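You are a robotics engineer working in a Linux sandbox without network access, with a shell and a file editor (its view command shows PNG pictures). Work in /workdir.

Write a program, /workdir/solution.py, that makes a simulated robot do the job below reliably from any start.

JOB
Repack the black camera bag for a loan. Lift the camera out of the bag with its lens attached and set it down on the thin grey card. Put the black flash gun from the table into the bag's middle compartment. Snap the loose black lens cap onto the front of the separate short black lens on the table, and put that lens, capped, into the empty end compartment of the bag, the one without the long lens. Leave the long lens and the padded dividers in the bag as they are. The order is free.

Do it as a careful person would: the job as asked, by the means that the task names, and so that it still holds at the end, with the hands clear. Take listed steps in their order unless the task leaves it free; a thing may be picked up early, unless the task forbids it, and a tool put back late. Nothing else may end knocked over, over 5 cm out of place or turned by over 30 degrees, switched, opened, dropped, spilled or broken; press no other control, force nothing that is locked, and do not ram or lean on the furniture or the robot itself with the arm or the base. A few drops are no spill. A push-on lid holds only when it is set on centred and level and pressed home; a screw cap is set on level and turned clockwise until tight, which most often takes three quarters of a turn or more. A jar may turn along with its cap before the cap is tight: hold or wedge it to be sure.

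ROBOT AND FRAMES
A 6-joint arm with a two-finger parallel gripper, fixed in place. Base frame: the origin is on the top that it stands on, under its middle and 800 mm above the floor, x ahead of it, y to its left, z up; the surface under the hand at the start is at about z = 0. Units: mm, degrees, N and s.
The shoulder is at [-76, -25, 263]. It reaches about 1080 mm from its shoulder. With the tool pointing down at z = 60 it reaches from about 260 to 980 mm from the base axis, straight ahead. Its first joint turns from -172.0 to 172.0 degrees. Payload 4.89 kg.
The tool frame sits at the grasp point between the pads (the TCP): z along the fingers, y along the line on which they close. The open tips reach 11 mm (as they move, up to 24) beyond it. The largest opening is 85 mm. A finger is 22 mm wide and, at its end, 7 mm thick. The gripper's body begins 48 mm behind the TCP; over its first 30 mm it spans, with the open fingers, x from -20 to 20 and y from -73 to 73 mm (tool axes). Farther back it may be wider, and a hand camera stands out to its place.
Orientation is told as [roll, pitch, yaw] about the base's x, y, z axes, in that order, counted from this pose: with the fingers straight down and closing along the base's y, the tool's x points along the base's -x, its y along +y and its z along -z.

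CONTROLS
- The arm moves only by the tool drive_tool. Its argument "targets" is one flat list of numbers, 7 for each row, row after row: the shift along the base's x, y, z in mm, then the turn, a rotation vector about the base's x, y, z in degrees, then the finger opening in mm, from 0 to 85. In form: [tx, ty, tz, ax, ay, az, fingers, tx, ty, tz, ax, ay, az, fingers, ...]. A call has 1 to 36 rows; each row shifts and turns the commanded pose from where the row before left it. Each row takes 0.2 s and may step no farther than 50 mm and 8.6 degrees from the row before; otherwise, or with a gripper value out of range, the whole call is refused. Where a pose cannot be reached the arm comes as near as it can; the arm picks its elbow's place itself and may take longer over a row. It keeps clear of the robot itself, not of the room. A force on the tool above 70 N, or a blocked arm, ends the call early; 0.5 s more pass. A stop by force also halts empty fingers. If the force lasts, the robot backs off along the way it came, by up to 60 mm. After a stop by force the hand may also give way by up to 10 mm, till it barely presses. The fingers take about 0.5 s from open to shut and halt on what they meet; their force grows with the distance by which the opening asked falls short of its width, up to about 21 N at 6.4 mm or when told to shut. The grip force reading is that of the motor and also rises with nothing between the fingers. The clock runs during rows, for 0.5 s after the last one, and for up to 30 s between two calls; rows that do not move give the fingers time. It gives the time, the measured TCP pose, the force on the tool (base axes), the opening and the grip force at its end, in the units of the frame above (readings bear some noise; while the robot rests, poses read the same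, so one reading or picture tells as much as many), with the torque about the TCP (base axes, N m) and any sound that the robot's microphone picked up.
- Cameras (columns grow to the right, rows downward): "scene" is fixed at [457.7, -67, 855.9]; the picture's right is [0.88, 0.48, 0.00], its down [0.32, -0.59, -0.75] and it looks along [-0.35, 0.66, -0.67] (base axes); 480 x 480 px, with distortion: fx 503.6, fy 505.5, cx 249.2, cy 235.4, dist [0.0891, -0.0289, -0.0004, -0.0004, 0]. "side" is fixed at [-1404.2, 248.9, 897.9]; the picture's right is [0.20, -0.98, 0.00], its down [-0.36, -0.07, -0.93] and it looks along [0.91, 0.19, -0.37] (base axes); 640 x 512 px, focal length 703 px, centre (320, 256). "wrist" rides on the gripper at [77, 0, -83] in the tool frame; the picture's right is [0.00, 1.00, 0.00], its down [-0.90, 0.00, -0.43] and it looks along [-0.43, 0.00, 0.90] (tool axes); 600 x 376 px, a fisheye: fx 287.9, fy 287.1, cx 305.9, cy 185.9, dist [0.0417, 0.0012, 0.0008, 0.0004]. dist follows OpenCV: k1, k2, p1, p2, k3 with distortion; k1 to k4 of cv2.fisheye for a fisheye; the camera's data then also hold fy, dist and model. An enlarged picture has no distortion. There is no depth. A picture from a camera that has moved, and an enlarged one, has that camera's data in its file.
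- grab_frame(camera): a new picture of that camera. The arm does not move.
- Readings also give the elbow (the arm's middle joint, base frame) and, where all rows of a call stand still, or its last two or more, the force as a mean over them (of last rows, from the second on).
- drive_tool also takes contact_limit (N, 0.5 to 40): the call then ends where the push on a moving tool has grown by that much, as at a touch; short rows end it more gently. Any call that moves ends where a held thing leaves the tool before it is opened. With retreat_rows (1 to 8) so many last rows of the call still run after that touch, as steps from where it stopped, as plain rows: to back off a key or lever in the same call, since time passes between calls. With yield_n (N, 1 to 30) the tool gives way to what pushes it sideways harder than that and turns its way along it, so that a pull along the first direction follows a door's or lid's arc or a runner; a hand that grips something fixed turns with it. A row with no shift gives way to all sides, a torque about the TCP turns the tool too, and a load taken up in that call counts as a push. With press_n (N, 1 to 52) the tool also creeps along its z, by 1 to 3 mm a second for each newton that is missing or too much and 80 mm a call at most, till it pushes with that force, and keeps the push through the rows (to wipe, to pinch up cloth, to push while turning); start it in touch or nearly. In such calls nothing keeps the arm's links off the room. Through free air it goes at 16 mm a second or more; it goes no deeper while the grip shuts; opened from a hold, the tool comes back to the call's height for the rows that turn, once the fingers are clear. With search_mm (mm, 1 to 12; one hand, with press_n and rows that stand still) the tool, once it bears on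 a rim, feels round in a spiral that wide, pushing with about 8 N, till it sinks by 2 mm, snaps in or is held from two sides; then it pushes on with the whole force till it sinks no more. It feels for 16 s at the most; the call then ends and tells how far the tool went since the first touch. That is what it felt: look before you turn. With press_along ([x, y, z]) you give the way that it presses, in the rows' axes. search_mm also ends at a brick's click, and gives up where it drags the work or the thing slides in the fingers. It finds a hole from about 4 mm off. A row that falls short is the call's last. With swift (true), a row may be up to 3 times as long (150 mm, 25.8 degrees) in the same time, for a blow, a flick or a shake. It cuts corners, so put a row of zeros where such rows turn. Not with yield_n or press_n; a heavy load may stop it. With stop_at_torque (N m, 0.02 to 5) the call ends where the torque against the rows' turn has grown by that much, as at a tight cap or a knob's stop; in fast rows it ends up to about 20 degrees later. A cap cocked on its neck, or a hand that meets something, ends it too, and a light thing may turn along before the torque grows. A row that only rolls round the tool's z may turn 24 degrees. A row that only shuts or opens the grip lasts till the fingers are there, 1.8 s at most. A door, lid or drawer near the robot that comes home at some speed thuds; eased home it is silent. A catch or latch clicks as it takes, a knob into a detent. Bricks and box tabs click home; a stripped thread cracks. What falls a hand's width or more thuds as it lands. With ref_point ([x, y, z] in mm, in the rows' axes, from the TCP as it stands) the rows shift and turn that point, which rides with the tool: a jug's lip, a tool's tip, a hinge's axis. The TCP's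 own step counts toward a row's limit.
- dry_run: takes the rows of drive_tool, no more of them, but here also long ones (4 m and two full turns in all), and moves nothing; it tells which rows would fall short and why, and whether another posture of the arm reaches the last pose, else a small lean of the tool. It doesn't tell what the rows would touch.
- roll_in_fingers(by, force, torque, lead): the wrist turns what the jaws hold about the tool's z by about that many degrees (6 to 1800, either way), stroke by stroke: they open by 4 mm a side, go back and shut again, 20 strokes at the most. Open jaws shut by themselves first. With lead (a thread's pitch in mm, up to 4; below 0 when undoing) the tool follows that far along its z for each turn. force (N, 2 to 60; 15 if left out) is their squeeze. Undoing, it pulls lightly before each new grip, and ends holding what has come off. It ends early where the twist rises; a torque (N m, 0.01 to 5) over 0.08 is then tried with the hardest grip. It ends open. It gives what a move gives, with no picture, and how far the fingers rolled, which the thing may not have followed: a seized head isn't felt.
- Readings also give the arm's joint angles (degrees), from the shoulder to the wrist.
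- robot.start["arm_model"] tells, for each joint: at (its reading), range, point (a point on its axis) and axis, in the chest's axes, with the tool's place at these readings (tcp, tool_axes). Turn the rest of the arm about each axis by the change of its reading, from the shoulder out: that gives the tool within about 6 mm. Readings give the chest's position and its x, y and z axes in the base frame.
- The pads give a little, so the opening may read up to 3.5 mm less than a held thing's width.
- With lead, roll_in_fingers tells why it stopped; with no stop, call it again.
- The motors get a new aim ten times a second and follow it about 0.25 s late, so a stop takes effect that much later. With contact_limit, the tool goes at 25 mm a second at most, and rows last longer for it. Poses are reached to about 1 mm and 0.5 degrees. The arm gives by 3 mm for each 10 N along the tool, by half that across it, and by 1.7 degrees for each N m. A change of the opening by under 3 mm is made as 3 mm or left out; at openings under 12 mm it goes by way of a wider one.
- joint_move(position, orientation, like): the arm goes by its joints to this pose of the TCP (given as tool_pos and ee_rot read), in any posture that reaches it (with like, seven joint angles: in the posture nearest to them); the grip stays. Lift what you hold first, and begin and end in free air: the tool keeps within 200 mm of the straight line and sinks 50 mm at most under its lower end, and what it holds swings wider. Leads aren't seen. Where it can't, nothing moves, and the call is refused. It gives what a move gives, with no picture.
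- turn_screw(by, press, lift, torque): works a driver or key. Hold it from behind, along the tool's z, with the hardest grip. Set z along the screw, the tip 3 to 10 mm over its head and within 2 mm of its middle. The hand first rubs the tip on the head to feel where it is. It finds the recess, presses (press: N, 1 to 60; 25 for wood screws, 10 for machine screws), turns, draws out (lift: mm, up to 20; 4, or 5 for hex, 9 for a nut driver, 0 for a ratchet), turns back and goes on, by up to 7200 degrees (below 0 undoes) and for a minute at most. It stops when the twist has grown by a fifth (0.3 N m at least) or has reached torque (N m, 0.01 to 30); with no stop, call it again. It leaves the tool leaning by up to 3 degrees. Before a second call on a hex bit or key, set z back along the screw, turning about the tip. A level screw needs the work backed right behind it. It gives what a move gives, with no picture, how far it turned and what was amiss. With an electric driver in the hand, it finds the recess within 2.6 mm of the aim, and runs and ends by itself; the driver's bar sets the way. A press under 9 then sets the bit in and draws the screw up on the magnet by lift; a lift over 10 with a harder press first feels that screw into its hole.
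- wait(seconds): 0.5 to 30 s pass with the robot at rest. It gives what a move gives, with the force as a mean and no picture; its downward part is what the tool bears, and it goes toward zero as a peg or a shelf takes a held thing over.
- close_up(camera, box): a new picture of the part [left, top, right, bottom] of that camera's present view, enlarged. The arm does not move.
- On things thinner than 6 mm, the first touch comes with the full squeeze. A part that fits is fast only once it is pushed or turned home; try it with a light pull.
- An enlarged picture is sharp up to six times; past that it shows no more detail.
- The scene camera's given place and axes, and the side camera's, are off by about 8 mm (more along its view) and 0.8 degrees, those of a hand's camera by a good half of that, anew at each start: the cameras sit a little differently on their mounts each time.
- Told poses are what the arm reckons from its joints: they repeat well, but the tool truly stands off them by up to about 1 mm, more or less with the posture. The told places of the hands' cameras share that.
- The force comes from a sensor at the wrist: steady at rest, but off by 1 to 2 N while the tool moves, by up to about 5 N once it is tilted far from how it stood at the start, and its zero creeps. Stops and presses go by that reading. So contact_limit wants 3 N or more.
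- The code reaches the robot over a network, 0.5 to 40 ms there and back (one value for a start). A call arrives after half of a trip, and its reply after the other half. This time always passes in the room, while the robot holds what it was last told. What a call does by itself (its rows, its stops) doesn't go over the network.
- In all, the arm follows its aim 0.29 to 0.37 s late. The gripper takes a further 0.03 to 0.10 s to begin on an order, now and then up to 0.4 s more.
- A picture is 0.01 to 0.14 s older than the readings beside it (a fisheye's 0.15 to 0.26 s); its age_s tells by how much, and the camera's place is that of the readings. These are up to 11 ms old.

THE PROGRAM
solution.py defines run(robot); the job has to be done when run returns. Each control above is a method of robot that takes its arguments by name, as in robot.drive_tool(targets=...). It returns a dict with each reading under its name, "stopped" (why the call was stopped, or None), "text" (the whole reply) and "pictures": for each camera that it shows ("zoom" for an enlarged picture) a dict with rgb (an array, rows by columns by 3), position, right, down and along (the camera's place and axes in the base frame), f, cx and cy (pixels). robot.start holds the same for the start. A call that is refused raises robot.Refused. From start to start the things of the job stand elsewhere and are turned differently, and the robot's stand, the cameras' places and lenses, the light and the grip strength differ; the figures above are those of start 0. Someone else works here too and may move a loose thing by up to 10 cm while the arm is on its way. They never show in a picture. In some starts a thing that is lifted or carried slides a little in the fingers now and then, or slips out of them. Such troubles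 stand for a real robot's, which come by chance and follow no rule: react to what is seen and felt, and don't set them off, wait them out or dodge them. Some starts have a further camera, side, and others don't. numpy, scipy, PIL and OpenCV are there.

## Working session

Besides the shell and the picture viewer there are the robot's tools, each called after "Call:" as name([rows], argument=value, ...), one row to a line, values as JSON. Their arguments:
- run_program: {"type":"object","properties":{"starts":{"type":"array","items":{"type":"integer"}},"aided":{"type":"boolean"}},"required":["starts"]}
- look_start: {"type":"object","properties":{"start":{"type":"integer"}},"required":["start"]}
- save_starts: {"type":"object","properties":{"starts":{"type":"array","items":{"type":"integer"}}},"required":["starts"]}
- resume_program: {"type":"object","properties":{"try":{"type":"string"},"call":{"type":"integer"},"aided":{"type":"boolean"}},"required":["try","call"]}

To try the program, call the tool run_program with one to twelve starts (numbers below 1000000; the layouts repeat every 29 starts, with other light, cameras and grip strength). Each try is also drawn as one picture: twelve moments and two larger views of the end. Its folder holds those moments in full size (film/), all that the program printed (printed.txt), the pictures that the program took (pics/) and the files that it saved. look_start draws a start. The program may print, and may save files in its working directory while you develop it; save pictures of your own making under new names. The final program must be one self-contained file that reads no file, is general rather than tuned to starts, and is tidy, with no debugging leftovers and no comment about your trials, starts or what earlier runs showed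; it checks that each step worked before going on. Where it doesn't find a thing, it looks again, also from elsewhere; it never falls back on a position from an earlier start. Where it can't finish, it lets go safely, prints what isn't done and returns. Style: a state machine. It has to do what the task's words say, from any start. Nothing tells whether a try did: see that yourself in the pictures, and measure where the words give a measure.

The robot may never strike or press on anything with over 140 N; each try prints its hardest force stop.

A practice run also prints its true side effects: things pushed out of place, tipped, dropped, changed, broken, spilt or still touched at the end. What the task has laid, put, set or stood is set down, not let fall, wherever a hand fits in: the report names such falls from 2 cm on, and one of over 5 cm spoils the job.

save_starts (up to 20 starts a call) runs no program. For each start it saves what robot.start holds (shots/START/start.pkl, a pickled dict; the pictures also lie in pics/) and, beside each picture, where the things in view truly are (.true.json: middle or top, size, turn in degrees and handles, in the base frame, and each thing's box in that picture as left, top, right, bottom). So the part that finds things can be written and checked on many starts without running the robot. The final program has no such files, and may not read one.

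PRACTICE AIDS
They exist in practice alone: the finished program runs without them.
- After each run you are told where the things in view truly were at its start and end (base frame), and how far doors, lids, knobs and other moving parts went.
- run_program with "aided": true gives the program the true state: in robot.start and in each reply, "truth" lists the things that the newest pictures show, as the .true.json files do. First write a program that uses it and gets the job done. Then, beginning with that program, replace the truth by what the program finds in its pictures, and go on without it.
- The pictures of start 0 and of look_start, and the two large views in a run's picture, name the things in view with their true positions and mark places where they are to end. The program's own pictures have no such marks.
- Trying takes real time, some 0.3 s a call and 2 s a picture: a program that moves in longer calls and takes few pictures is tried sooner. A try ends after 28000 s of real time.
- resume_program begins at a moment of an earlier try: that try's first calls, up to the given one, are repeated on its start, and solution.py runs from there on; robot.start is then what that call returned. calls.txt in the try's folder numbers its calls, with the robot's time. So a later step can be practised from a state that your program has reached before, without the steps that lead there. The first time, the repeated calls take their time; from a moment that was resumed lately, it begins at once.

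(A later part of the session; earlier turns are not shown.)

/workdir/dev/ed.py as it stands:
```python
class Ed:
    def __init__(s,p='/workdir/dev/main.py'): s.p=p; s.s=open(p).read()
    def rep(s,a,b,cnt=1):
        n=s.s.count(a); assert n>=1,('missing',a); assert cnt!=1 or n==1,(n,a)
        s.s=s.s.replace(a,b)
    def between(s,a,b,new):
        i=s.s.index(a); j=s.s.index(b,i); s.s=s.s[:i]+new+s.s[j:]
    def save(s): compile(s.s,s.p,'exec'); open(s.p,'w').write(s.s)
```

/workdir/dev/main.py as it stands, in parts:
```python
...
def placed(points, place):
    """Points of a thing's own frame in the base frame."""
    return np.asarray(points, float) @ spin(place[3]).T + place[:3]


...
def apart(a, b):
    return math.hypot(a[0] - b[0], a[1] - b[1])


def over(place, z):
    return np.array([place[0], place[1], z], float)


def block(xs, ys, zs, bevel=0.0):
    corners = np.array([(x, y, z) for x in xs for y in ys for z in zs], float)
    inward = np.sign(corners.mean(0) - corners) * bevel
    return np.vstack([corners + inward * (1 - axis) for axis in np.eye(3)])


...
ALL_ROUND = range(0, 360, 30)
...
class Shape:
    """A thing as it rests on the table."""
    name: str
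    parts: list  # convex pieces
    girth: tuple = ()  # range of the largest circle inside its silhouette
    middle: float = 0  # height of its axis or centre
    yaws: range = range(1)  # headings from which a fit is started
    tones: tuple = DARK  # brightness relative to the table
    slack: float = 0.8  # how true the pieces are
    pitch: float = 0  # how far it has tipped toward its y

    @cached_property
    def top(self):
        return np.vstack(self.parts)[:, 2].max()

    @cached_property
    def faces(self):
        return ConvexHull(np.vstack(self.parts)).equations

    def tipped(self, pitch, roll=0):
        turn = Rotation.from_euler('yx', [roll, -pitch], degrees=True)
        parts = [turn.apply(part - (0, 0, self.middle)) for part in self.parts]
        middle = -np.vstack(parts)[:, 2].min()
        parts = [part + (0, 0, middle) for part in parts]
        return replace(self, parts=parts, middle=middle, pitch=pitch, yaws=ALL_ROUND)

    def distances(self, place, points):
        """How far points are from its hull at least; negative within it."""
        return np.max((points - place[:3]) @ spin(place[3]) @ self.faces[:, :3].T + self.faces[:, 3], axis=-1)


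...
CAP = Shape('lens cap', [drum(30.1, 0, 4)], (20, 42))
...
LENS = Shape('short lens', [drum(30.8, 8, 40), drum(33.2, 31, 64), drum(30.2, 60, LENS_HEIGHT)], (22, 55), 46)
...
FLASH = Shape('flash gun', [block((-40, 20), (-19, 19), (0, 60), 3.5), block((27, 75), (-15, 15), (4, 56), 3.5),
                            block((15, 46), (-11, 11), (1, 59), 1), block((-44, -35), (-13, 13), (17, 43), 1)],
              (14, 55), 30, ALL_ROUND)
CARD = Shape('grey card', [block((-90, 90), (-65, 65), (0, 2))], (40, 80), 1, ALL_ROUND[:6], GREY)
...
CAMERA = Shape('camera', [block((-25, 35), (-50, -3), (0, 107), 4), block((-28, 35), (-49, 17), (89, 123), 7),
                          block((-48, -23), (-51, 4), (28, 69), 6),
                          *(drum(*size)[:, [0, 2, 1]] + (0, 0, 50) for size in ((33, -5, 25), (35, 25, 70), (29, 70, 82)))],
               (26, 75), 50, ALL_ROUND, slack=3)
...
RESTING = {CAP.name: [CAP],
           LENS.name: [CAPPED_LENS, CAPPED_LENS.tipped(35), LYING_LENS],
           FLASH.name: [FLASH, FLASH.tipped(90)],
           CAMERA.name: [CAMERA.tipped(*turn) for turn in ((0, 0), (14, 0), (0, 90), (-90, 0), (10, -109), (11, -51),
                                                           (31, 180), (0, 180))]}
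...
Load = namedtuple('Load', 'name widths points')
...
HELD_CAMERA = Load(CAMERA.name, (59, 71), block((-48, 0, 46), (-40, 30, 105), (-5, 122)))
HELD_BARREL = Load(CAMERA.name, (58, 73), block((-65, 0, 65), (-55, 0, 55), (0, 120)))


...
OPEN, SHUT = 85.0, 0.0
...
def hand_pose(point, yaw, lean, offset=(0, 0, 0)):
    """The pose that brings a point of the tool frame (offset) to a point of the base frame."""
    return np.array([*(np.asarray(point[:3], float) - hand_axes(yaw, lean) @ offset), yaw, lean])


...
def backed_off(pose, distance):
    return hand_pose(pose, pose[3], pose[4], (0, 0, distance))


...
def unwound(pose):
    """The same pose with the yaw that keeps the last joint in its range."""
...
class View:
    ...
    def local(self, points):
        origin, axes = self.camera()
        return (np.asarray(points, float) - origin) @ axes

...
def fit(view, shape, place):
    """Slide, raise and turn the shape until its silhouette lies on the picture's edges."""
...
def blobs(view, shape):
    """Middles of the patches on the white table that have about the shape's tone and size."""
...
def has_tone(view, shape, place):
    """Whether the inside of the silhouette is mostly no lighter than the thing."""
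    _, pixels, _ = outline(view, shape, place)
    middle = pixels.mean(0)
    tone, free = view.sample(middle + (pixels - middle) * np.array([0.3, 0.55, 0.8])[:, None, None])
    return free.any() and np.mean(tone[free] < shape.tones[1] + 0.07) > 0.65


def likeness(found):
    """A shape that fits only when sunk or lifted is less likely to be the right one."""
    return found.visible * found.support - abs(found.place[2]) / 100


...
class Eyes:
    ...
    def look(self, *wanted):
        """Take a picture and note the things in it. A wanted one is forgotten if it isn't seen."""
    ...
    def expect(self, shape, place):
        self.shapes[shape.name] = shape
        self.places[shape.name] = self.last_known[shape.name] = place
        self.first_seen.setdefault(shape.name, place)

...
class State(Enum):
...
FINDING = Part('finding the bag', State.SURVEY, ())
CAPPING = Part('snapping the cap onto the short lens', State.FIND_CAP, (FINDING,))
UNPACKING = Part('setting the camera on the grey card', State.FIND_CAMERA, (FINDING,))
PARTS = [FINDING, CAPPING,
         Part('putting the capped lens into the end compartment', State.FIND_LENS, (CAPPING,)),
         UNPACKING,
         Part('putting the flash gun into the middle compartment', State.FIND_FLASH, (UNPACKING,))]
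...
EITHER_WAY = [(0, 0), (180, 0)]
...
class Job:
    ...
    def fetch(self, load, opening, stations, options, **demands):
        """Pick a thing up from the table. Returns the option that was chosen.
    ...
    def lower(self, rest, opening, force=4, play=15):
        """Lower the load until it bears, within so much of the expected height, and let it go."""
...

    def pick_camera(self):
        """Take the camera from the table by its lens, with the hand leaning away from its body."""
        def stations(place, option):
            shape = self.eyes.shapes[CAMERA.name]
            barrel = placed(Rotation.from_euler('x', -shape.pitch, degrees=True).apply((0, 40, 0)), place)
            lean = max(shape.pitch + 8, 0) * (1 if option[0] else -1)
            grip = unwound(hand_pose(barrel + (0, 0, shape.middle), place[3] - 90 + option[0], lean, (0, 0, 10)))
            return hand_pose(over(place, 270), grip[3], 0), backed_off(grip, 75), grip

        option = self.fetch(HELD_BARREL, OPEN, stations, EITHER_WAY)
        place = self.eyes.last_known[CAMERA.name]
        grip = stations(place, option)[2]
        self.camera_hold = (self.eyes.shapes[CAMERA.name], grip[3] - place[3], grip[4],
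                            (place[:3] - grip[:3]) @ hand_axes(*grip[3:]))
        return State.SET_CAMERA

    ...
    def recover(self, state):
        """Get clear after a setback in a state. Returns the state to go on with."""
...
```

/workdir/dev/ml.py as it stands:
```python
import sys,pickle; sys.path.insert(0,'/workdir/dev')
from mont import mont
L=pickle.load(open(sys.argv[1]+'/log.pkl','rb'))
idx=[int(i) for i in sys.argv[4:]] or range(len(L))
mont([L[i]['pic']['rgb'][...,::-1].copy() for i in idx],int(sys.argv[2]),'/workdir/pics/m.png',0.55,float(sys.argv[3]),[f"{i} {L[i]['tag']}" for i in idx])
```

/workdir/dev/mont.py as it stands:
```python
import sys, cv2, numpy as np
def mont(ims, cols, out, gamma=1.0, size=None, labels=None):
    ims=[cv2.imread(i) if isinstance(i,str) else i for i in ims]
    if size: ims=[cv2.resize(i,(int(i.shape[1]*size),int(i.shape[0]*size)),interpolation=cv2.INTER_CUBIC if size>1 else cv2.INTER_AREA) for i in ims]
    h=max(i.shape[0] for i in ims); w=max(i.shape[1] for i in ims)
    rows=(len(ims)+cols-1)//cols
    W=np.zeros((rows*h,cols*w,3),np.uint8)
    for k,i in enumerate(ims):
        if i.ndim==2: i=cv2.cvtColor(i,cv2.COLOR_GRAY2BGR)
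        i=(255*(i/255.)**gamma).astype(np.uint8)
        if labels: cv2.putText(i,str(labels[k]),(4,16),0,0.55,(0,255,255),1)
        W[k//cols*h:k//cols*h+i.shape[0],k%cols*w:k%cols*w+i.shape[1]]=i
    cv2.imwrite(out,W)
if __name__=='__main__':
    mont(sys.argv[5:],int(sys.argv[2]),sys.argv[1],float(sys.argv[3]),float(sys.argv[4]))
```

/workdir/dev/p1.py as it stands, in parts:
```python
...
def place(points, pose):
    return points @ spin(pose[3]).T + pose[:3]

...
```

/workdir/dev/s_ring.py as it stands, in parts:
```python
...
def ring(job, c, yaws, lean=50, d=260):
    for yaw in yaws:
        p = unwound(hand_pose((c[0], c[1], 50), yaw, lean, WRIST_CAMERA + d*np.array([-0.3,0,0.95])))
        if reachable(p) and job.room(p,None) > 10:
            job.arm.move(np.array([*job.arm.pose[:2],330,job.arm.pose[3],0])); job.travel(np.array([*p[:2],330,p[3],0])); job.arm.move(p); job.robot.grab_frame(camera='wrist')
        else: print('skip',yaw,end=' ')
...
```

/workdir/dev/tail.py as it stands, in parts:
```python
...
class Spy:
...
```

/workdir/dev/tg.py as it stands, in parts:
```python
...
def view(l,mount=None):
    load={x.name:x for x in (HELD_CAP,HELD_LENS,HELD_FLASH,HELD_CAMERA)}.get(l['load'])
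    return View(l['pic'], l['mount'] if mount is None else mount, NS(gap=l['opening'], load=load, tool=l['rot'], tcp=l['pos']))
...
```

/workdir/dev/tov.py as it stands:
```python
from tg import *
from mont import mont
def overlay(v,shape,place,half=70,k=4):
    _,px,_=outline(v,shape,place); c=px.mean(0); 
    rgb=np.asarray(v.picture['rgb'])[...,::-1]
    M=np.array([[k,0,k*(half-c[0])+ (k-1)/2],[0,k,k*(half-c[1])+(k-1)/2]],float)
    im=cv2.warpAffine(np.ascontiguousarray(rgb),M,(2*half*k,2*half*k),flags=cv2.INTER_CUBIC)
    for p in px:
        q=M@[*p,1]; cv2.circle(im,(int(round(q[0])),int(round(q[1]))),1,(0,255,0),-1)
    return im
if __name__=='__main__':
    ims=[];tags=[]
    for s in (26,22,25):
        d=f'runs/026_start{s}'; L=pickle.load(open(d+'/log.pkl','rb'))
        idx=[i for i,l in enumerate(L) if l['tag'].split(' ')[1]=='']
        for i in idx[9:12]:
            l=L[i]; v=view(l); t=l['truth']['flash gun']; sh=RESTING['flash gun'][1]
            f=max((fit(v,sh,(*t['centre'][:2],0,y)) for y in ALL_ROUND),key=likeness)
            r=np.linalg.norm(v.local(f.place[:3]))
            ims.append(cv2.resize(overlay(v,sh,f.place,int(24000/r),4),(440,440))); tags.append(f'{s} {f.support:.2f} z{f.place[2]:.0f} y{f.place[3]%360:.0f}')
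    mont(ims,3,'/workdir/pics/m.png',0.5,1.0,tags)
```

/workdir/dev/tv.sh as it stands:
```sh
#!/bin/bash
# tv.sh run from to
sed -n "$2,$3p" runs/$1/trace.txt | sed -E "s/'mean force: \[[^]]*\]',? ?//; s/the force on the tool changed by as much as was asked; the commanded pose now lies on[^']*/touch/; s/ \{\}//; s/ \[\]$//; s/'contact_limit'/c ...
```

Call:
run_program(starts=[22,24,26,28], aided=true)

```text
start 22: the program ran to its end; ended at 400 s after 210 calls; force stops 0; side effects: none; picture: runs/029_start22/film.png
truly, at the start (base frame, mm): reflex camera middle [793.0, 416.0, 74.0], turned 176.0 degrees; grey card middle [361.0, 482.0, 1.0], turned -57.0 degrees; flash gun middle [685.0, 682.0, 30.0], turned -101.0 degrees; fixed telephoto lens middle [465.0, 129.0, 42.0], turned -79.0 degrees
truly, at the end (base frame, mm): reflex camera middle [344.0, 475.0, 63.0], turned -144.0 degrees; grey card middle [361.0, 482.0, 1.0], turned -57.0 degrees; flash gun middle [846.0, 361.0, 41.0], turned 61.0 degrees; fixed telephoto lens middle [756.0, 295.0, 53.0], turned -37.0 degrees; tablet strap middle [908.0, 312.0, 196.0], its own corners [[893.0, 343.0, 127.0], [864.0, 309.0, 127.0], [919.0, 284.0, 259.0], [956.0, 306.0, 268.0]], 54% lying open; zip pull middle [696.0, 214.0, 230.0], turned -129.0 degrees; zip pull middle [783.0, 194.0, 205.0], turned -115.0 degrees; camera bag middle [851.0, 378.0, 138.0]; fifty-five millimetre lens cap middle [756.0, 295.0, 98.0], turned -92.0 degrees; right padded divider middle [795.0, 339.0, 75.0], turned -131.0 degrees; zip pull middle [996.0, 501.0, 233.0], turned 36.0 degrees; flash battery door middle [856.0, 352.0, 72.0], turned to -0.0 degrees (shut 0.0, open 120.0); right divider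 tab middle [729.0, 390.0, 74.0], turned to -13.2 degrees (shut -70.0, open 70.0); right divider front hook tape middle [725.0, 401.0, 77.0], turned to 5.7 degrees (shut -25.0, open 25.0); focus ring middle [756.0, 295.0, 62.0], turned to 1.3 degrees (shut 0.0, open 150.0); left padded divider middle [877.0, 425.0, 77.0], turned -135.0 degrees
truly, parts that move: card door turns from 0 (shut) to 120 (open) degrees: -0 at the start, -0 to -0 on the way, -0 at the end; battery door turns from 0 (shut) to 110 (open) degrees: 0 at the start, 0 to 0 on the way, 0 at the end; right divider tab turns from -70 (shut) to 70 (open) degrees: 0 at the start, -16.3 to 0 on the way, -13.2 at the end; zoom ring turns from 0 (shut) to 70 (open) degrees: 0 at the start, 0 to 0.2 on the way, 0.1 at the end; mode dial turns from 0 (shut) to 180 (open) degrees: 0 at the start, 0 to 0 on the way, 0 at the end; focus ring turns from 0 (shut) to 150 (open) degrees: 0 at the start, 0 to 1.7 on the way, 1.3 at the end; fixed telephoto aperture ring turns from 0 (shut) to 45 (open) degrees: 0 at the start, 0 to 0 on the way, 0 at the end; battery door latch slides from 0 (shut) to 4 (open) mm: 0 at the start, 0 to 0 on the way, 0 at the end
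in hand [-0.5, 0.6, 19.8] [0.94]; overhang 0 [0.82]; DROP short lens [774.0, 307.0, 345.0] Setback in STOW_LENS: the short lens slipped out of the fingers
Setback in STAND_LENS: the short lens was not as it had been seen
down [0.4, 0.2, 1.8]; lens down [0.7, 0.5, -29.7]; dot [-13.3, 13.1, 133.0, -3.1] bag [824.0, 385.2, 0.0, 315.2]; DROP camera [708.0, 411.0, 367.0] Setback in SET_CAMERA: the camera slipped out of the fingers
dot [0.2, 24.4, 133.0, 10.7] bag [824.0, 384.1, 0.0, 316.1]; dot [-26.2, 18.3, 133.0, 10.4] bag [823.3, 384.1, 0.0, 315.8]; down [0.2, -0.2, 5.6]; camera [362.7, 478.6, 0.0, -55.8] [360.6, 481.4, 0.0, 33.4]; DROP flash gun [734.0, 546.0, 341.0] Setback in STOW_FLASH: the flash gun slipped out of the fingers
Setback in TURN_FLASH: the flash gun slipped out of the fingers
While letting go: the hand ran into something
down [-0.9, 0.3, 0.2]; flash down [-0.6, 1.2, -46.3]; The bag is repacked.
heard  snap thud

start 24: the program ran to its end; ended at 405 s after 195 calls; force stops 0; side effects: prime lens was dropped, not set down; camera was dropped, not set down; picture: runs/029_start24/film.png
truly, at the start (base frame, mm): reflex camera middle [758.0, 380.0, 74.0], turned 176.0 degrees; grey card middle [479.0, 590.0, 1.0], turned 134.0 degrees; flash gun middle [649.0, 647.0, 30.0], turned -101.0 degrees; fixed telephoto lens middle [441.0, 112.0, 42.0], turned -174.0 degrees; zip pull middle [661.0, 179.0, 231.0], turned -129.0 degrees
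truly, at the end (base frame, mm): reflex camera middle [465.0, 590.0, 36.0], turned 42.0 degrees; grey card middle [479.0, 590.0, 1.0], turned 134.0 degrees; flash gun middle [815.0, 325.0, 41.0], turned 62.0 degrees; fixed telephoto lens middle [719.0, 259.0, 53.0], turned 179.0 degrees; tablet strap middle [873.0, 276.0, 196.0], its own corners [[858.0, 308.0, 127.0], [829.0, 273.0, 127.0], [884.0, 249.0, 259.0], [921.0, 270.0, 268.0]], 55% lying open; zip pull middle [661.0, 178.0, 230.0], turned -129.0 degrees; zip pull middle [748.0, 158.0, 205.0], turned -115.0 degrees; camera bag middle [816.0, 342.0, 138.0]; fifty-five millimetre lens cap middle [719.0, 259.0, 98.0], turned -143.0 degrees; right padded divider middle [765.0, 307.0, 77.0], turned -135.0 degrees; zip pull middle [960.0, 465.0, 233.0], turned 36.0 degrees; flash battery door middle [825.0, 317.0, 72.0], turned to -0.0 degrees (shut 0.0, open 120.0); right divider tab middle [700.0, 363.0, 75.0], turned to 0.1 degrees (shut -70.0, open 70.0); focus ring middle [719.0, 259.0, 62.0], turned to 1.8 degrees (shut 0.0, open 150.0); right divider front hook tape middle [694.0, 374.0, 75.0], turned to -0.1 degrees (shut -25.0, open 25.0); left padded divider middle [842.0, 390.0, 77.0], turned -135.0 degrees
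truly, parts that move: card door turns from 0 (shut) to 120 (open) degrees: -0 at the start, -0 to -0 on the way, 0 at the end; battery door turns from 0 (shut) to 110 (open) degrees: 0 at the start, 0 to 0 on the way, 0 at the end; right divider tab turns from -70 (shut) to 70 (open) degrees: 0 at the start, -1.7 to 0.1 on the way, 0.1 at the end; zoom ring turns from 0 (shut) to 70 (open) degrees: 0 at the start, 0 to 4.7 on the way, 4.7 at the end; mode dial turns from 0 (shut) to 180 (open) degrees: 0 at the start, 0 to 0 on the way, 0 at the end; focus ring turns from 0 (shut) to 150 (open) degrees: 0 at the start, 0 to 1.9 on the way, 1.8 at the end; fixed telephoto aperture ring turns from 0 (shut) to 45 (open) degrees: 0 at the start, 0 to 0 on the way, 0 at the end; flash lock wheel turns from 0 (shut) to 120 (open) degrees: 0 at the start, 0 to 0 on the way, 0 at the end
in hand [-0.4, -0.8, 22.1] [0.92]; overhang 0 [0.82]; DROP short lens [712.0, 259.0, 344.0] Setback in STOW_LENS: the short lens slipped out of the fingers
down [-0.4, -0.3, 1.7]; lens down [-0.5, 0.9, -30.8]; dot [-13.9, 13.3, 133.0, -2.8] bag [789.0, 350.4, 0.0, 315.3]; DROP camera [618.0, 447.0, 368.0] Setback in SET_CAMERA: the camera slipped out of the fingers
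dot None bag [789.6, 350.4, 0.0, 315.4]; down [-0.6, 0.3, 0.2]; camera None [479.7, 590.4, 0.0, 43.6]; Setback in CHECK_CAMERA: the camera is not seen on the card
dot None bag [789.6, 350.3, 0.0, 315.5]; camera [476.1, 592.9, 0.0, 312.7] [478.7, 590.8, 0.0, 43.6]; DROP flash gun [699.0, 513.0, 340.0] Setback in STOW_FLASH: the flash gun slipped out of the fingers
down [-0.1, 0.2, 0.3]; flash down [-0.0, 0.8, -46.5]; The bag is repacked.
heard  snap thud

start 26: the program ran to its end; ended at 241 s after 124 calls; force stops 0; side effects: kit lens zoom was changed; picture: runs/029_start26/film.png
truly, at the start (base frame, mm): reflex camera middle [793.0, 416.0, 74.0], turned 176.0 degrees; grey card middle [310.0, 431.0, 1.0], turned -15.0 degrees; flash gun middle [685.0, 682.0, 30.0], turned -101.0 degrees; fixed telephoto lens middle [466.0, 156.0, 42.0], turned 57.0 degrees
truly, at the end (base frame, mm): reflex camera middle [278.0, 398.0, 65.0], turned 48.0 degrees; grey card middle [310.0, 431.0, 1.0], turned -15.0 degrees; flash gun middle [817.0, 370.0, 44.0], turned 152.0 degrees; fixed telephoto lens middle [754.0, 296.0, 52.0], turned 58.0 degrees; tablet strap middle [908.0, 312.0, 195.0], its own corners [[893.0, 343.0, 127.0], [864.0, 309.0, 127.0], [920.0, 284.0, 258.0], [956.0, 305.0, 267.0]], 55% lying open; zip pull middle [696.0, 214.0, 230.0], turned -129.0 degrees; zip pull middle [783.0, 194.0, 204.0], turned -115.0 degrees; camera bag middle [851.0, 378.0, 137.0]; fifty-five millimetre lens cap middle [754.0, 296.0, 97.0], turned -132.0 degrees; right padded divider middle [801.0, 343.0, 77.0], turned -135.0 degrees; zip pull middle [995.0, 500.0, 233.0], turned 36.0 degrees; right divider tab middle [736.0, 399.0, 75.0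], turned to 0.0 degrees (shut -70.0, open 70.0); right divider front hook tape middle [729.0, 410.0, 75.0], turned to -0.0 degrees (shut -25.0, open 25.0); focus ring middle [754.0, 296.0, 61.0], turned to 0.0 degrees (shut 0.0, open 150.0); left padded divider middle [878.0, 426.0, 76.0], turned -135.0 degrees; shoulder strap middle [915.0, 286.0, 81.0], its own corners [[1030.0, 520.0, 220.0], [675.0, 198.0, 213.0], [800.0, 144.0, 32.0], [1028.0, 334.0, 3.0]], 49% lying open
truly, parts that move: card door turns from 0 (shut) to 120 (open) degrees: -0 at the start, -0 to -0 on the way, 0 at the end; battery door turns from 0 (shut) to 110 (open) degrees: 0 at the start, 0 to 0 on the way, 0 at the end; zoom ring turns from 0 (shut) to 70 (open) degrees: 0 at the start, 0 to 69.5 on the way, 69.5 at the end; zoom sleeve slides from 0 (shut) to -30 (open) mm: -0 at the start, -0.3 to -0 on the way, -0.3 at the end; mode dial turns from 0 (shut) to 180 (open) degrees: 0 at the start, 0 to 0 on the way, 0 at the end; right divider tab turns from -70 (shut) to 70 (open) degrees: 0 at the start, -0.4 to 0 on the way, 0 at the end; focus ring turns from 0 (shut) to 150 (open) degrees: 0 at the start, 0 to 0 on the way, 0 at the end; fixed telephoto aperture ring turns from 0 (shut) to 45 (open) degrees: 0 at the start, 0 to 0 on the way, 0 at the end
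in hand [-1.3, 0.0, 22.2] [0.94]; overhang 0 [0.82]; DROP short lens [520.0, 184.0, 224.0] Setback in STOW_LENS: the short lens slipped out of the fingers
lens down [-0.1, 1.5, -29.9]; dot [-13.4, 13.3, 133.0, -2.6] bag [824.0, 386.5, 0.0, 315.3]; DROP camera [354.0, 417.0, 264.0] Setback in SET_CAMERA: the camera slipped out of the fingers
down [-0.1, -0.8, 33.5]; camera None [310.0, 431.2, 0.0, 75.0]; Setback in CHECK_CAMERA: the camera is not seen on the card
camera [285.9, 417.2, 0.0, 317.8] [310.1, 431.3, 0.0, 75.0]; DROP flash gun [787.0, 422.0, 340.0] Setback in STOW_FLASH: the flash gun slipped out of the fingers
The bag is repacked.
heard  snap click

start 28: the program ran to its end; ended at 344 s after 172 calls; force stops 0; side effects: kit lens zoom was changed; picture: runs/029_start28/film.png
truly, at the start (base frame, mm): reflex camera middle [758.0, 380.0, 74.0], turned 176.0 degrees; grey card middle [385.0, 475.0, 1.0], turned 132.0 degrees; flash gun middle [649.0, 647.0, 30.0], turned -101.0 degrees; fixed telephoto lens middle [438.0, 73.0, 42.0], turned -178.0 degrees; zip pull middle [661.0, 179.0, 231.0], turned -129.0 degrees; zip pull middle [747.0, 159.0, 205.0], turned -115.0 degrees
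truly, at the end (base frame, mm): reflex camera middle [351.0, 460.0, 65.0], turned 35.0 degrees; grey card middle [372.0, 475.0, 1.0], turned 133.0 degrees; flash gun middle [818.0, 324.0, 45.0], turned -41.0 degrees; fixed telephoto lens middle [719.0, 260.0, 53.0], turned 178.0 degrees; tablet strap middle [873.0, 276.0, 196.0], its own corners [[858.0, 308.0, 127.0], [829.0, 273.0, 127.0], [884.0, 249.0, 259.0], [921.0, 270.0, 268.0]], 55% lying open; zip pull middle [661.0, 179.0, 230.0], turned -129.0 degrees; zip pull middle [747.0, 159.0, 205.0], turned -115.0 degrees; camera bag middle [816.0, 342.0, 138.0]; fifty-five millimetre lens cap middle [719.0, 260.0, 98.0], turned -148.0 degrees; right padded divider middle [765.0, 307.0, 77.0], turned -135.0 degrees; zip pull middle [960.0, 465.0, 233.0], turned 36.0 degrees; right divider tab middle [700.0, 364.0, 75.0], turned to 0.1 degrees (shut -70.0, open 70.0); right divider front hook tape middle [694.0, 374.0, 75.0], turned to -0.1 degrees (shut -25.0, open 25.0); focus ring middle [719.0, 260.0, 62.0], turned to 2.4 degrees (shut 0.0, open 150.0); left padded divider middle [842.0, 390.0, 77.0], turned -135.0 degrees; shoulder strap middle [880.0, 251.0, 82.0], its own corners [[995.0, 485.0, 221.0], [639.0, 162.0, 213.0], [765.0, 108.0, 32.0], [992.0, 299.0, 3.0]], 49% lying open
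truly, parts that move: card door turns from 0 (shut) to 120 (open) degrees: -0 at the start, -0 to -0 on the way, 0 at the end; battery door turns from 0 (shut) to 110 (open) degrees: 0 at the start, 0 to 0 on the way, 0 at the end; right divider tab turns from -70 (shut) to 70 (open) degrees: 0 at the start, -1.7 to 0.1 on the way, 0.1 at the end; zoom ring turns from 0 (shut) to 70 (open) degrees: 0 at the start, 0 to 70 on the way, 69.4 at the end; mode dial turns from 0 (shut) to 180 (open) degrees: 0 at the start, 0 to 0 on the way, 0 at the end; focus ring turns from 0 (shut) to 150 (open) degrees: 0 at the start, 0 to 2.4 on the way, 2.4 at the end; fixed telephoto aperture ring turns from 0 (shut) to 45 (open) degrees: 0 at the start, 0 to 0 on the way, 0 at the end; flash lock wheel turns from 0 (shut) to 120 (open) degrees: 0 at the start, 0 to 0 on the way, 0 at the end
in hand [-0.6, 0.2, 21.4] [0.97]; overhang 0 [0.83]; Setback in STOW_LENS: the short lens slipped out of the fingers
DROP short lens [471.0, 60.0, 69.0] down [0.0, -0.3, 13.2]; lens down [0.2, 0.6, -30.2]; dot [-13.4, 13.2, 133.0, -2.7] bag [789.9, 351.2, 0.0, 315.3]; DROP camera [424.0, 453.0, 272.0] Setback in SET_CAMERA: the camera slipped out of the fingers
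down [0.4, 0.2, 35.9]; camera None [385.6, 476.6, 0.0, 42.1]; Setback in CHECK_CAMERA: the camera is not seen on the card
camera [366.0, 478.0, 0.0, 304.5] [385.6, 476.5, 0.0, 42.1]; Setback in PICK_FLASH: the flash gun slipped out of the fingers
DROP flash gun [754.0, 385.0, 340.0] Setback in STOW_FLASH: the flash gun slipped out of the fingers
flash down [-0.5, 1.0, -45.4]; The bag is repacked.
heard  snap click thud
```

```bash
cd /workdir && cat > dev/tpc.py <<'E'
from tg import *
from tov import overlay
from mont import mont
ims=[];tags=[]
for d in sys.argv[1:]:
    L=pickle.load(open('runs/'+d+'/log.pkl','rb'))
    idx=[i for i,l in enumerate(L) if 'pick_camera' in l['tag'] or 'check_camera' in l['tag']]
    for i in idx[:4]:
        l=L[i]; v=view(l); t=l['truth']['reflex camera']
        F=[(fit(v,sh,(*(np.array(t['centre'][:2])+o),0,y)),k) for k,sh in enumerate(RESTING['camera']) for y in sh.yaws for o in ((0,0),)]+[(fit(v,sh,(*s[:2],0,y)),k) for s in blobs(v,CAMERA) if apart(s,t['centre'])<80 for k,sh in enumerate(RESTING['camera']) for y in sh.yaws]
        f,k=max(F,key=lambda p:likeness(p[0]))
        print(d,i,l['tag'],t['centre'],t['yaw'],t['tilt'],'v',k,f.place.round(),round(f.visible,2),round(f.support,2))
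        if f.support<0.5: f=f._replace(place=np.r_[t['centre'][:2],0,0])
        ims.append(cv2.resize(overlay(v,f.shape,f.place,min(187,int(30000/np.linalg.norm(v.local(f.place[:3]+(0,0,50))))),3),(340,340))); tags.append(f'{d[-2:]} {l["tag"]} v{k}')
mont(ims,4,'/workdir/pics/m.png',0.5,1.0,tags)
E
PYTHONPATH=$PYTHONPATH:dev python3 dev/tpc.py 029_start24 029_start26 029_start28; grep -n "heard" runs/029_start2[68]/trace.txt | cut -c1-260
```

```text
029_start24 34 121 pick_camera [607.0, 482.0, 34.0] -90.0 2 v 3 [599. 471.   0. 178.] 0.93 0.89
029_start24 35 124 pick_camera [607.0, 482.0, 34.0] -90.0 2 v 3 [598. 471.   0. 177.] 0.87 0.88
029_start24 36 134 check_camera [465.0, 590.0, 36.0] 42.0 2 v 1 [451. 582.   0. 327.] 0.88 0.65
029_start24 40 142 check_camera [465.0, 590.0, 36.0] 42.0 2 v 1 [452. 583.  -1. 327.] 0.88 0.68
029_start26 22 88 pick_camera [359.0, 532.0, 40.0] -55.0 100 v 4 [381. 536.  -6. 301.] 1.0 0.86
029_start26 23 91 pick_camera [359.0, 532.0, 40.0] -55.0 100 v 4 [379. 535.  -3. 301.] 0.93 0.83
029_start26 24 101 check_camera [278.0, 398.0, 65.0] 48.0 93 v 1 [279. 404.  -5. 325.] 0.86 0.71
029_start26 26 106 check_camera [278.0, 398.0, 65.0] 48.0 93 v 7 [286. 417.  -2. 318.] 0.91 0.83
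029_start28 26 105 pick_camera [535.0, 574.0, 39.0] -112.0 100 v 4 [550. 559.  -5. 244.] 1.0 0.87
029_start28 27 108 pick_camera [535.0, 574.0, 39.0] -112.0 100 v 4 [549. 559.  -3. 244.] 0.9 0.94
029_start28 28 118 check_camera [353.0, 460.0, 65.0] 35.0 93 v 7 [362. 478.  -2. 303.] 0.97 0.56
029_start28 30 123 check_camera [353.0, 460.0, 65.0] 35.0 93 v 7 [364. 476.   8. 305.] 0.91 0.67
runs/029_start26/trace.txt:34:34 press_cap t=55.5 n=5 {'press_n': 24} p=[467.6, 156.5, 113.1] r=[0.2, -0.1, 105.1] F=[-6.1, -0.5, 21.2] w=0.0 ['mean force: [-5.37, -0.24, 20.78]', 'heard: snap']
runs/029_start26/trace.txt:93:93 pick_camera t=180.4 n=2 {} p=[416.5, 558.3, 50.9] r=[0.0, 18.2, 32.3] F=[-0.4, 0.4, 0.3] w=69.6 ['mean force: [-0.07, 0.36, 0.54]', 'heard: click']
runs/029_start28/trace.txt:33:33 press_cap t=55.1 n=5 {'press_n': 12} p=[438.5, 74.2, 113.2] r=[-0.4, 0.2, 89.8] F=[-2.6, 0.3, 12.0] w=0.0 ['mean force: [-2.31, 0.43, 10.85]', 'heard: snap']
runs/029_start28/trace.txt:110:110 pick_camera t=211.9 n=2 {} p=[588.4, 540.9, 51.3] r=[0.1, 18.3, -25.4] F=[-0.8, -0.7, 1.2] w=69.9 ['mean force: [-0.99, -0.86, 1.11]', 'heard: click']
runs/029_start28/trace.txt:164:164 stow_flash t=334.1 n=2 {} p=[793.8, 344.4, 115.1] r=[-0.3, -9.8, -40.2] F=[1.2, 1.0, 0.8] w=44.4 ['heard: thud']
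```

View /workdir/pics/m.png

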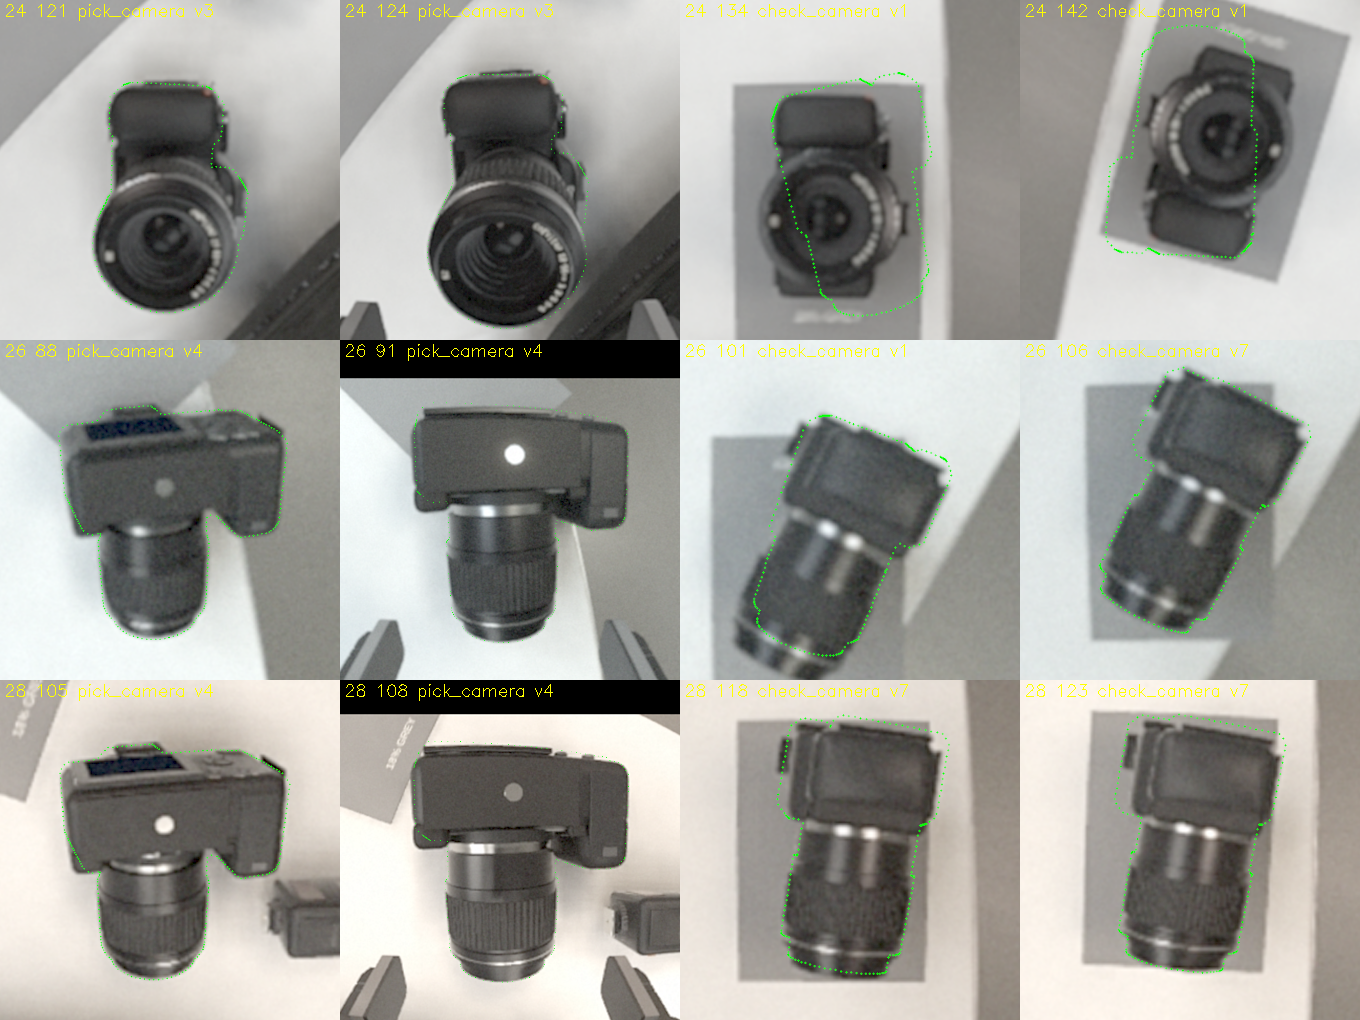

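```bash
cd /workdir && cat dev/resume_tail.py; sed -n 84,96p runs/029_start26/calls.txt | cut -c1-120; sed -n 102,110p runs/029_start28/calls.txt | cut -c1-120;  bash dev/tv.sh 029_start26 84 101 190
```

```text
def run(robot):
    spy = Spy(robot); job = spy.job = Job(spy)
    job.eyes.mount[:] = MOUNT; job.bag = np.array(BAG, float); job.arm.opening = job.arm.gap
    for k, p in KNOWN.items(): job.eyes.places[k] = job.eyes.last_known[k] = np.array(p, float)
    job.eyes.calibrate = lambda: None
    job.done = set(DONE); 
    try: script(job)
    except Exception: print(traceback.format_exc()[-700:])
    print('heard', job.arm.heard.replace('heard: ', ' '))
    pickle.dump(spy.log, open('log.pkl', 'wb')); open('trace.txt', 'w').write('\n'.join(spy.calls)+'\n')
def steps(job, state, until):
    while state is not State.FINISH and not until():
        try: state = getattr(job, state.name.lower())()
        except (Setback, job.robot.Refused) as t: print(f'Setback in {state.name}: {t}'); state = job.recover(state)
84 160.5 s drive_tool
85 162.3 s drive_tool
86 163.4 s drive_tool
87 165.1 s drive_tool
88 165.2 s grab_frame
89 171.2 s drive_tool
90 171.2 s grab_frame
91 172.4 s drive_tool
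92 174.5 s drive_tool
93 174.5 s grab_frame
94 178.5 s drive_tool
95 180.4 s drive_tool
96 182.1 s drive_tool
102 192.9 s drive_tool
103 194.6 s drive_tool
104 196.2 s drive_tool
105 196.2 s grab_frame
106 202.8 s drive_tool
107 202.8 s grab_frame
108 204.0 s drive_tool
109 206.1 s drive_tool
110 206.1 s grab_frame
84 recover t=163.4 n=2 p=[354.4, 416.6, 263.3] r=[-0.1, 0.6, -28.6] F=[0.0, 0.6, 0.1] w=84.7
85 find_camera t=165.1 n=5 p=[355.2, 405.9, 300.0] r=[0.1, 15.0, -29.8] F=[-0.2, 0.3, -0.8] w=84.7
86 find_camera grab_frame
87 pick_camera t=171.2 n=11 p=[378.4, 534.0, 270.1] r=[0.0, -0.1, 30.4] F=[-0.1, 0.3, 0.1] w=84.7
88 pick_camera grab_frame
89 pick_camera t=172.4 n=2 p=[378.5, 533.9, 270.2] r=[0.0, -0.1, 30.4] F=[-0.3, 0.3, 0.1] w=84.7
90 pick_camera t=174.5 n=7 p=[435.4, 568.2, 122.8] r=[0.0, 18.2, 30.9] F=[-0.8, 0.0, 0.3] w=84.7
91 pick_camera grab_frame
92 pick_camera t=178.5 n=15 {cl: 5} p=[416.2, 558.2, 50.7] r=[0.0, 18.2, 32.4] F=[0.3, 0.1, 0.4] w=84.7
93 pick_camera t=180.4 n=2 p=[416.5, 558.3, 50.9] r=[0.0, 18.2, 32.3] F=[-0.4, 0.4, 0.3] w=69.6 ['heard: click']
94 pick_camera t=182.1 n=5 p=[415.8, 558.0, 81.4] r=[0.0, 17.8, 32.3] F=[0.0, 0.5, -6.1] w=69.6
95 set_camera t=186.2 n=17 p=[320.7, 472.6, 151.5] r=[0.1, 18.2, 74.8] F=[-0.6, 0.4, -5.9] w=69.6
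96 set_camera t=187.5 n=3 p=[320.7, 472.7, 143.2] r=[0.1, 18.2, 74.8] F=[-0.5, 0.3, -6.0] w=69.6
97 set_camera t=192.2 n=35 {cl: 6} p=[320.5, 471.6, 87.0] r=[-0.3, 17.8, 74.6] F=[-0.3, 0.6, -5.8] w=69.6 ['stopped in row 21: touch']
98 set_camera t=193.3 n=2 p=[320.7, 471.8, 87.1] r=[0.3, 17.5, 74.8] F=[-0.1, 0.6, 0.7] w=84.7
99 set_camera t=195.4 n=7 p=[330.2, 508.6, 167.5] r=[0.1, 17.9, 75.3] F=[-0.5, 0.2, -0.2] w=84.7
100 check_camera t=197.5 n=7 p=[322.9, 482.4, 350.1] r=[0.2, 14.9, 75.4] F=[0.1, 0.7, 0.1] w=84.7
101 check_camera grab_frame
```

```bash
cd /workdir && python3 - <<'E'
import sys; sys.path.insert(0,'dev')
from ed import Ed
e=Ed()
e.rep('''    pitch: float = 0  # how far it has tipped toward its y
''','''    pitch: float = 0  # how far it has tipped toward its y
    roll: float = 0  # and, before that, toward its x
''')
e.between("    def tipped(self, pitch, roll=0):","    def distances(",'''    def turned(self, points):
        """Points, counted from its middle as it stood, as they are once it has tipped."""
        return Rotation.from_euler('yx', [self.roll, -self.pitch], degrees=True).apply(points) + (0, 0, self.middle)

    def tipped(self, pitch, roll=0):
        shape = replace(self, pitch=pitch, roll=roll, yaws=ALL_ROUND)
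        parts = [shape.turned(part - (0, 0, self.middle)) for part in self.parts]
        lowest = np.vstack(parts)[:, 2].min()
        return replace(shape, parts=[part - (0, 0, lowest) for part in parts], middle=self.middle - lowest)

''')
e.rep('''HELD_BARREL = Load(CAMERA.name, (58, 73), block((-65, 0, 65), (-55, 0, 55), (0, 120)))
''','''HELD_FALLEN_CAMERA = Load(CAMERA.name, (58, 73), block((-110, 0, 110), (-90, 0, 90), (0, 120)))
''')
e.between("    def pick_camera(self):","        place = self.eyes.last_known[CAMERA.name]",'''    def pick_camera(self):
        """Take the camera from the table by its grip, or by its lens where its weight won't turn the zoom ring."""
        def stations(place, option):
            shape = self.eyes.shapes[CAMERA.name]
            if shape.roll < 0:
                point, yaw, lean = (18, -15, 64), 0, shape.roll + 90
            elif shape.roll == 0 and shape.pitch >= 0:
                point, yaw, lean = (0, -15, 71), 0, 0
            else:
                point, yaw, lean = (0, 48, 0), 90, max(shape.pitch + 8, 0)
            grip = unwound([*placed(shape.turned(point), place), place[3] + yaw + option[0], -lean if option[0] else lean])
            return hand_pose(over(place, 270), grip[3], 0), backed_off(grip, 75), grip

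        option = self.fetch(HELD_FALLEN_CAMERA, OPEN, stations, EITHER_WAY)
''')
e.rep("point, yaw, lean = (0, 48, 0), 90, max(shape.pitch + 8, 0)","point, yaw, lean = (0, 44, 0), 90, max(shape.pitch + 8, 0)")
e.save()
E
cat > dev/resume_tail.py <<'E'
def run(robot):
    spy = Spy(robot); job = spy.job = Job(spy)
    job.eyes.mount[:] = MOUNT; job.eyes.bag = np.array(BAG_AT, float); job.arm.opening = job.arm.gap
    for s in (LENS, CAP, CARD, FLASH):
        if s.name in KNOWN: job.eyes.expect(s, np.array(KNOWN[s.name], float))
        else: del job.eyes.sought[s.name]
    for k, p in FIRST.items(): job.eyes.first_seen[k] = np.array(p, float)
    job.eyes.calibrate = lambda: None
    try: script(job)
    except Exception: print(traceback.format_exc()[-700:])
    print('heard', job.arm.heard.replace('heard: ', ' '))
    pickle.dump(spy.log, open('log.pkl', 'wb')); open('trace.txt', 'w').write('\n'.join(spy.calls)+'\n')
def steps(job, state, until):
    while state is not State.FINISH and not until():
        try: state = getattr(job, state.name.lower())()
        except (Setback, job.robot.Refused) as t: print(f'Setback in {state.name}: {t}'); state = job.recover(state)
E
cat > dev/mkres.py <<'E'
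import sys,pickle,numpy as np
L=pickle.load(open(f'runs/{sys.argv[1]}/log.pkl','rb')); l=L[int(sys.argv[2])]
first={}
for x in L:
    for k,p in x['places'].items(): first.setdefault(k,np.round(p,1).tolist())
print('MOUNT',l['mount'].round(3).tolist(),sep='='); print('BAG_AT',np.round(l['bag'],1).tolist(),sep='=')
print('KNOWN',{k:np.round(p,1).tolist() for k,p in l['places'].items()},sep='='); print('FIRST',first,sep='=')
E
cat > dev/s_cam.py <<'E'
def script(job):
    job.done={FINDING,CAPPING,PARTS[2]}; job.part=UNPACKING
    job.eyes.sought[CAMERA.name]=RESTING[CAMERA.name]; job.eyes.last_known[CAMERA.name]=job.arm.tcp
    job.eyes.look()
    steps(job,State.PICK_CAMERA,lambda: UNPACKING in job.done or job.setbacks[UNPACKING]>2)
E
(cat dev/main.py dev/tail.py dev/resume_tail.py dev/s_cam.py; python3 dev/mkres.py 029_start26 22) > solution.py; tail -4 solution.py; python3 -c "import solution"
```

```text
MOUNT=[1.668, -1.584, 0.403, -0.432, 0.204, 0.183]
BAG_AT=[824.0, 386.5, 0.0, 315.3]
KNOWN={'grey card': [309.5, 431.4, 0.0, 74.9], 'flash gun': [686.0, 684.8, 0.0, 66.0], 'camera': [378.6, 534.4, 0.0, 300.4]}
FIRST={'short lens': [461.8, 155.8, 0.0, 0.0], 'lens cap': [362.5, 267.5, 0.0, 0.0], 'grey card': [304.1, 430.6, 0.0, 75.1], 'flash gun': [681.0, 684.6, 0.0, 66.6], 'camera': [378.6, 534.4, 0.0, 300.4]}
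```

Call:
resume_program(try="029_start26", call=87, aided=true)

```text
start 26: the program ran to its end; ended at 202 s after 26 calls; force stops 0; side effects: none; picture: runs/030_start26/film.png
truly, at the start (base frame, mm): reflex camera middle [793.0, 416.0, 74.0], turned 176.0 degrees; grey card middle [310.0, 431.0, 1.0], turned -15.0 degrees; flash gun middle [685.0, 682.0, 30.0], turned -101.0 degrees; fixed telephoto lens middle [466.0, 156.0, 42.0], turned 57.0 degrees
truly, at the end (base frame, mm): reflex camera middle [359.0, 532.0, 40.0], turned -55.0 degrees; grey card middle [310.0, 431.0, 1.0], turned -15.0 degrees; flash gun middle [685.0, 682.0, 30.0], turned -101.0 degrees; fixed telephoto lens middle [754.0, 296.0, 54.0], turned 58.0 degrees; battery door middle [338.0, 577.0, 70.0], turned to -0.0 degrees (shut 0.0, open 110.0); battery door latch middle [355.0, 591.0, 63.0], slid to 0.0 (shut 0.0, open 4.0); standard zoom lens middle [413.0, 555.0, 38.0], turned -55.0 degrees; zoom ring middle [417.0, 557.0, 37.0], turned to 2.0 degrees (shut 0.0, open 70.0); zip pull middle [624.0, 324.0, 60.0], turned 146.0 degrees; flash battery door middle [679.0, 671.0, 61.0], turned to -0.0 degrees (shut 0.0, open 120.0); flash lock wheel middle [668.0, 644.0, 30.0], turned to 0.0 degrees (shut 0.0, open 120.0); flash head middle [706.0, 731.0, 30.0], turned to 0.0 degrees (shut 0.0, open 90.0)
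truly, parts that move: card door turns from 0 (shut) to 120 (open) degrees: -0 at the start, -0 to -0 on the way, 0 at the end; zoom sleeve slides from 0 (shut) to -30 (open) mm: -0 at the start, -0.2 to -0 on the way, -0.2 at the end; focus ring turns from 0 (shut) to 150 (open) degrees: 0 at the start, 0 to 0 on the way, 0 at the end; fixed telephoto aperture ring turns from 0 (shut) to 45 (open) degrees: 0 at the start, 0 to 0 on the way, 0 at the end; left divider tab turns from -70 (shut) to 70 (open) degrees: -2.4 at the start, -3.1 to -2 on the way, -2.2 at the end; battery door turns from 0 (shut) to 110 (open) degrees: -0 at the start, -0 to -0 on the way, -0 at the end; zoom ring turns from 0 (shut) to 70 (open) degrees: 2 at the start, 2 to 2 on the way, 2 at the end; flash battery door turns from 0 (shut) to 120 (open) degrees: -0 at the start, -0 to -0 on the way, -0 at the end
Setback in PICK_CAMERA: the camera is no longer under the hand
Setback in PICK_CAMERA: the camera is no longer under the hand
Setback in PICK_CAMERA: the camera is no longer under the hand
heard
```

```bash
cd /workdir && bash dev/tv.sh 030_start26 1 10 150; python3 dev/ml.py runs/030_start26 3 0.8 1 2 3; cat > dev/tx.py <<'E'
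from tg import *
L=pickle.load(open('runs/030_start26/log.pkl','rb'))
l=L[2]; v=view(l); p=l['places']['camera']
for k,sh in enumerate(RESTING['camera']):
    f=fit(v,sh,p); print(k,p.round(),f.place.round(),round(f.visible,2),round(f.support,2),has_tone(v,sh,f.place))
E
PYTHONPATH=$PYTHONPATH:dev python3 dev/tx.py
```

```text
1  grab_frame
2 pick_camera t=170.4 n=7 p=[378.2, 534.3, 269.0] r=[0.1, -0.1, -59.5] F=[-0.5, 0.1, 0.0] w=84.7
3 pick_camera grab_frame
4 pick_camera t=171.7 n=2 p=[378.3, 534.2, 269.1] r=[0.1, -0.1, -59.5] F=[-0.4, -0.1, -0.2] w=84.7
5 pick_camera t=173.7 n=7 p=[319.0, 604.1, 119.3] r=[-0.3, -18.8, -58.0] F=[-0.4, 0.3, 0.9] w=84.7
6 pick_camera grab_frame
7 recover t=177.3 n=11 p=[379.2, 535.7, 269.7] r=[0.0, -0.3, -58.0] F=[-0.4, 0.0, -0.5] w=84.7
8 recover t=178.4 n=2 p=[379.1, 535.8, 269.6] r=[0.0, -0.3, -58.0] F=[-0.7, 0.1, -0.1] w=84.7
9 find_camera t=180.3 n=6 p=[336.6, 386.0, 299.7] r=[0.0, 15.4, -60.1] F=[-0.1, 0.2, -0.5] w=84.7
10 find_camera grab_frame
0 [380. 536.   0. 302.] [382. 536.  -9. 307.] 0.55 0.35 True
1 [380. 536.   0. 302.] [376. 541.  -2. 296.] 0.44 0.7 True
2 [380. 536.   0. 302.] [373. 541.   4. 296.] 0.44 0.68 True
3 [380. 536.   0. 302.] [366. 545.   3. 305.] 0.48 0.18 True
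4 [380. 536.   0. 302.] [380. 535.  -4. 302.] 0.68 0.91 True
5 [380. 536.   0. 302.] [376. 541.  -3. 295.] 0.54 0.81 True
6 [380. 536.   0. 302.] [384. 546.  -3. 291.] 0.41 0.39 True
7 [380. 536.   0. 302.] [367. 550.  -1. 292.] 0.47 0.25 True
```

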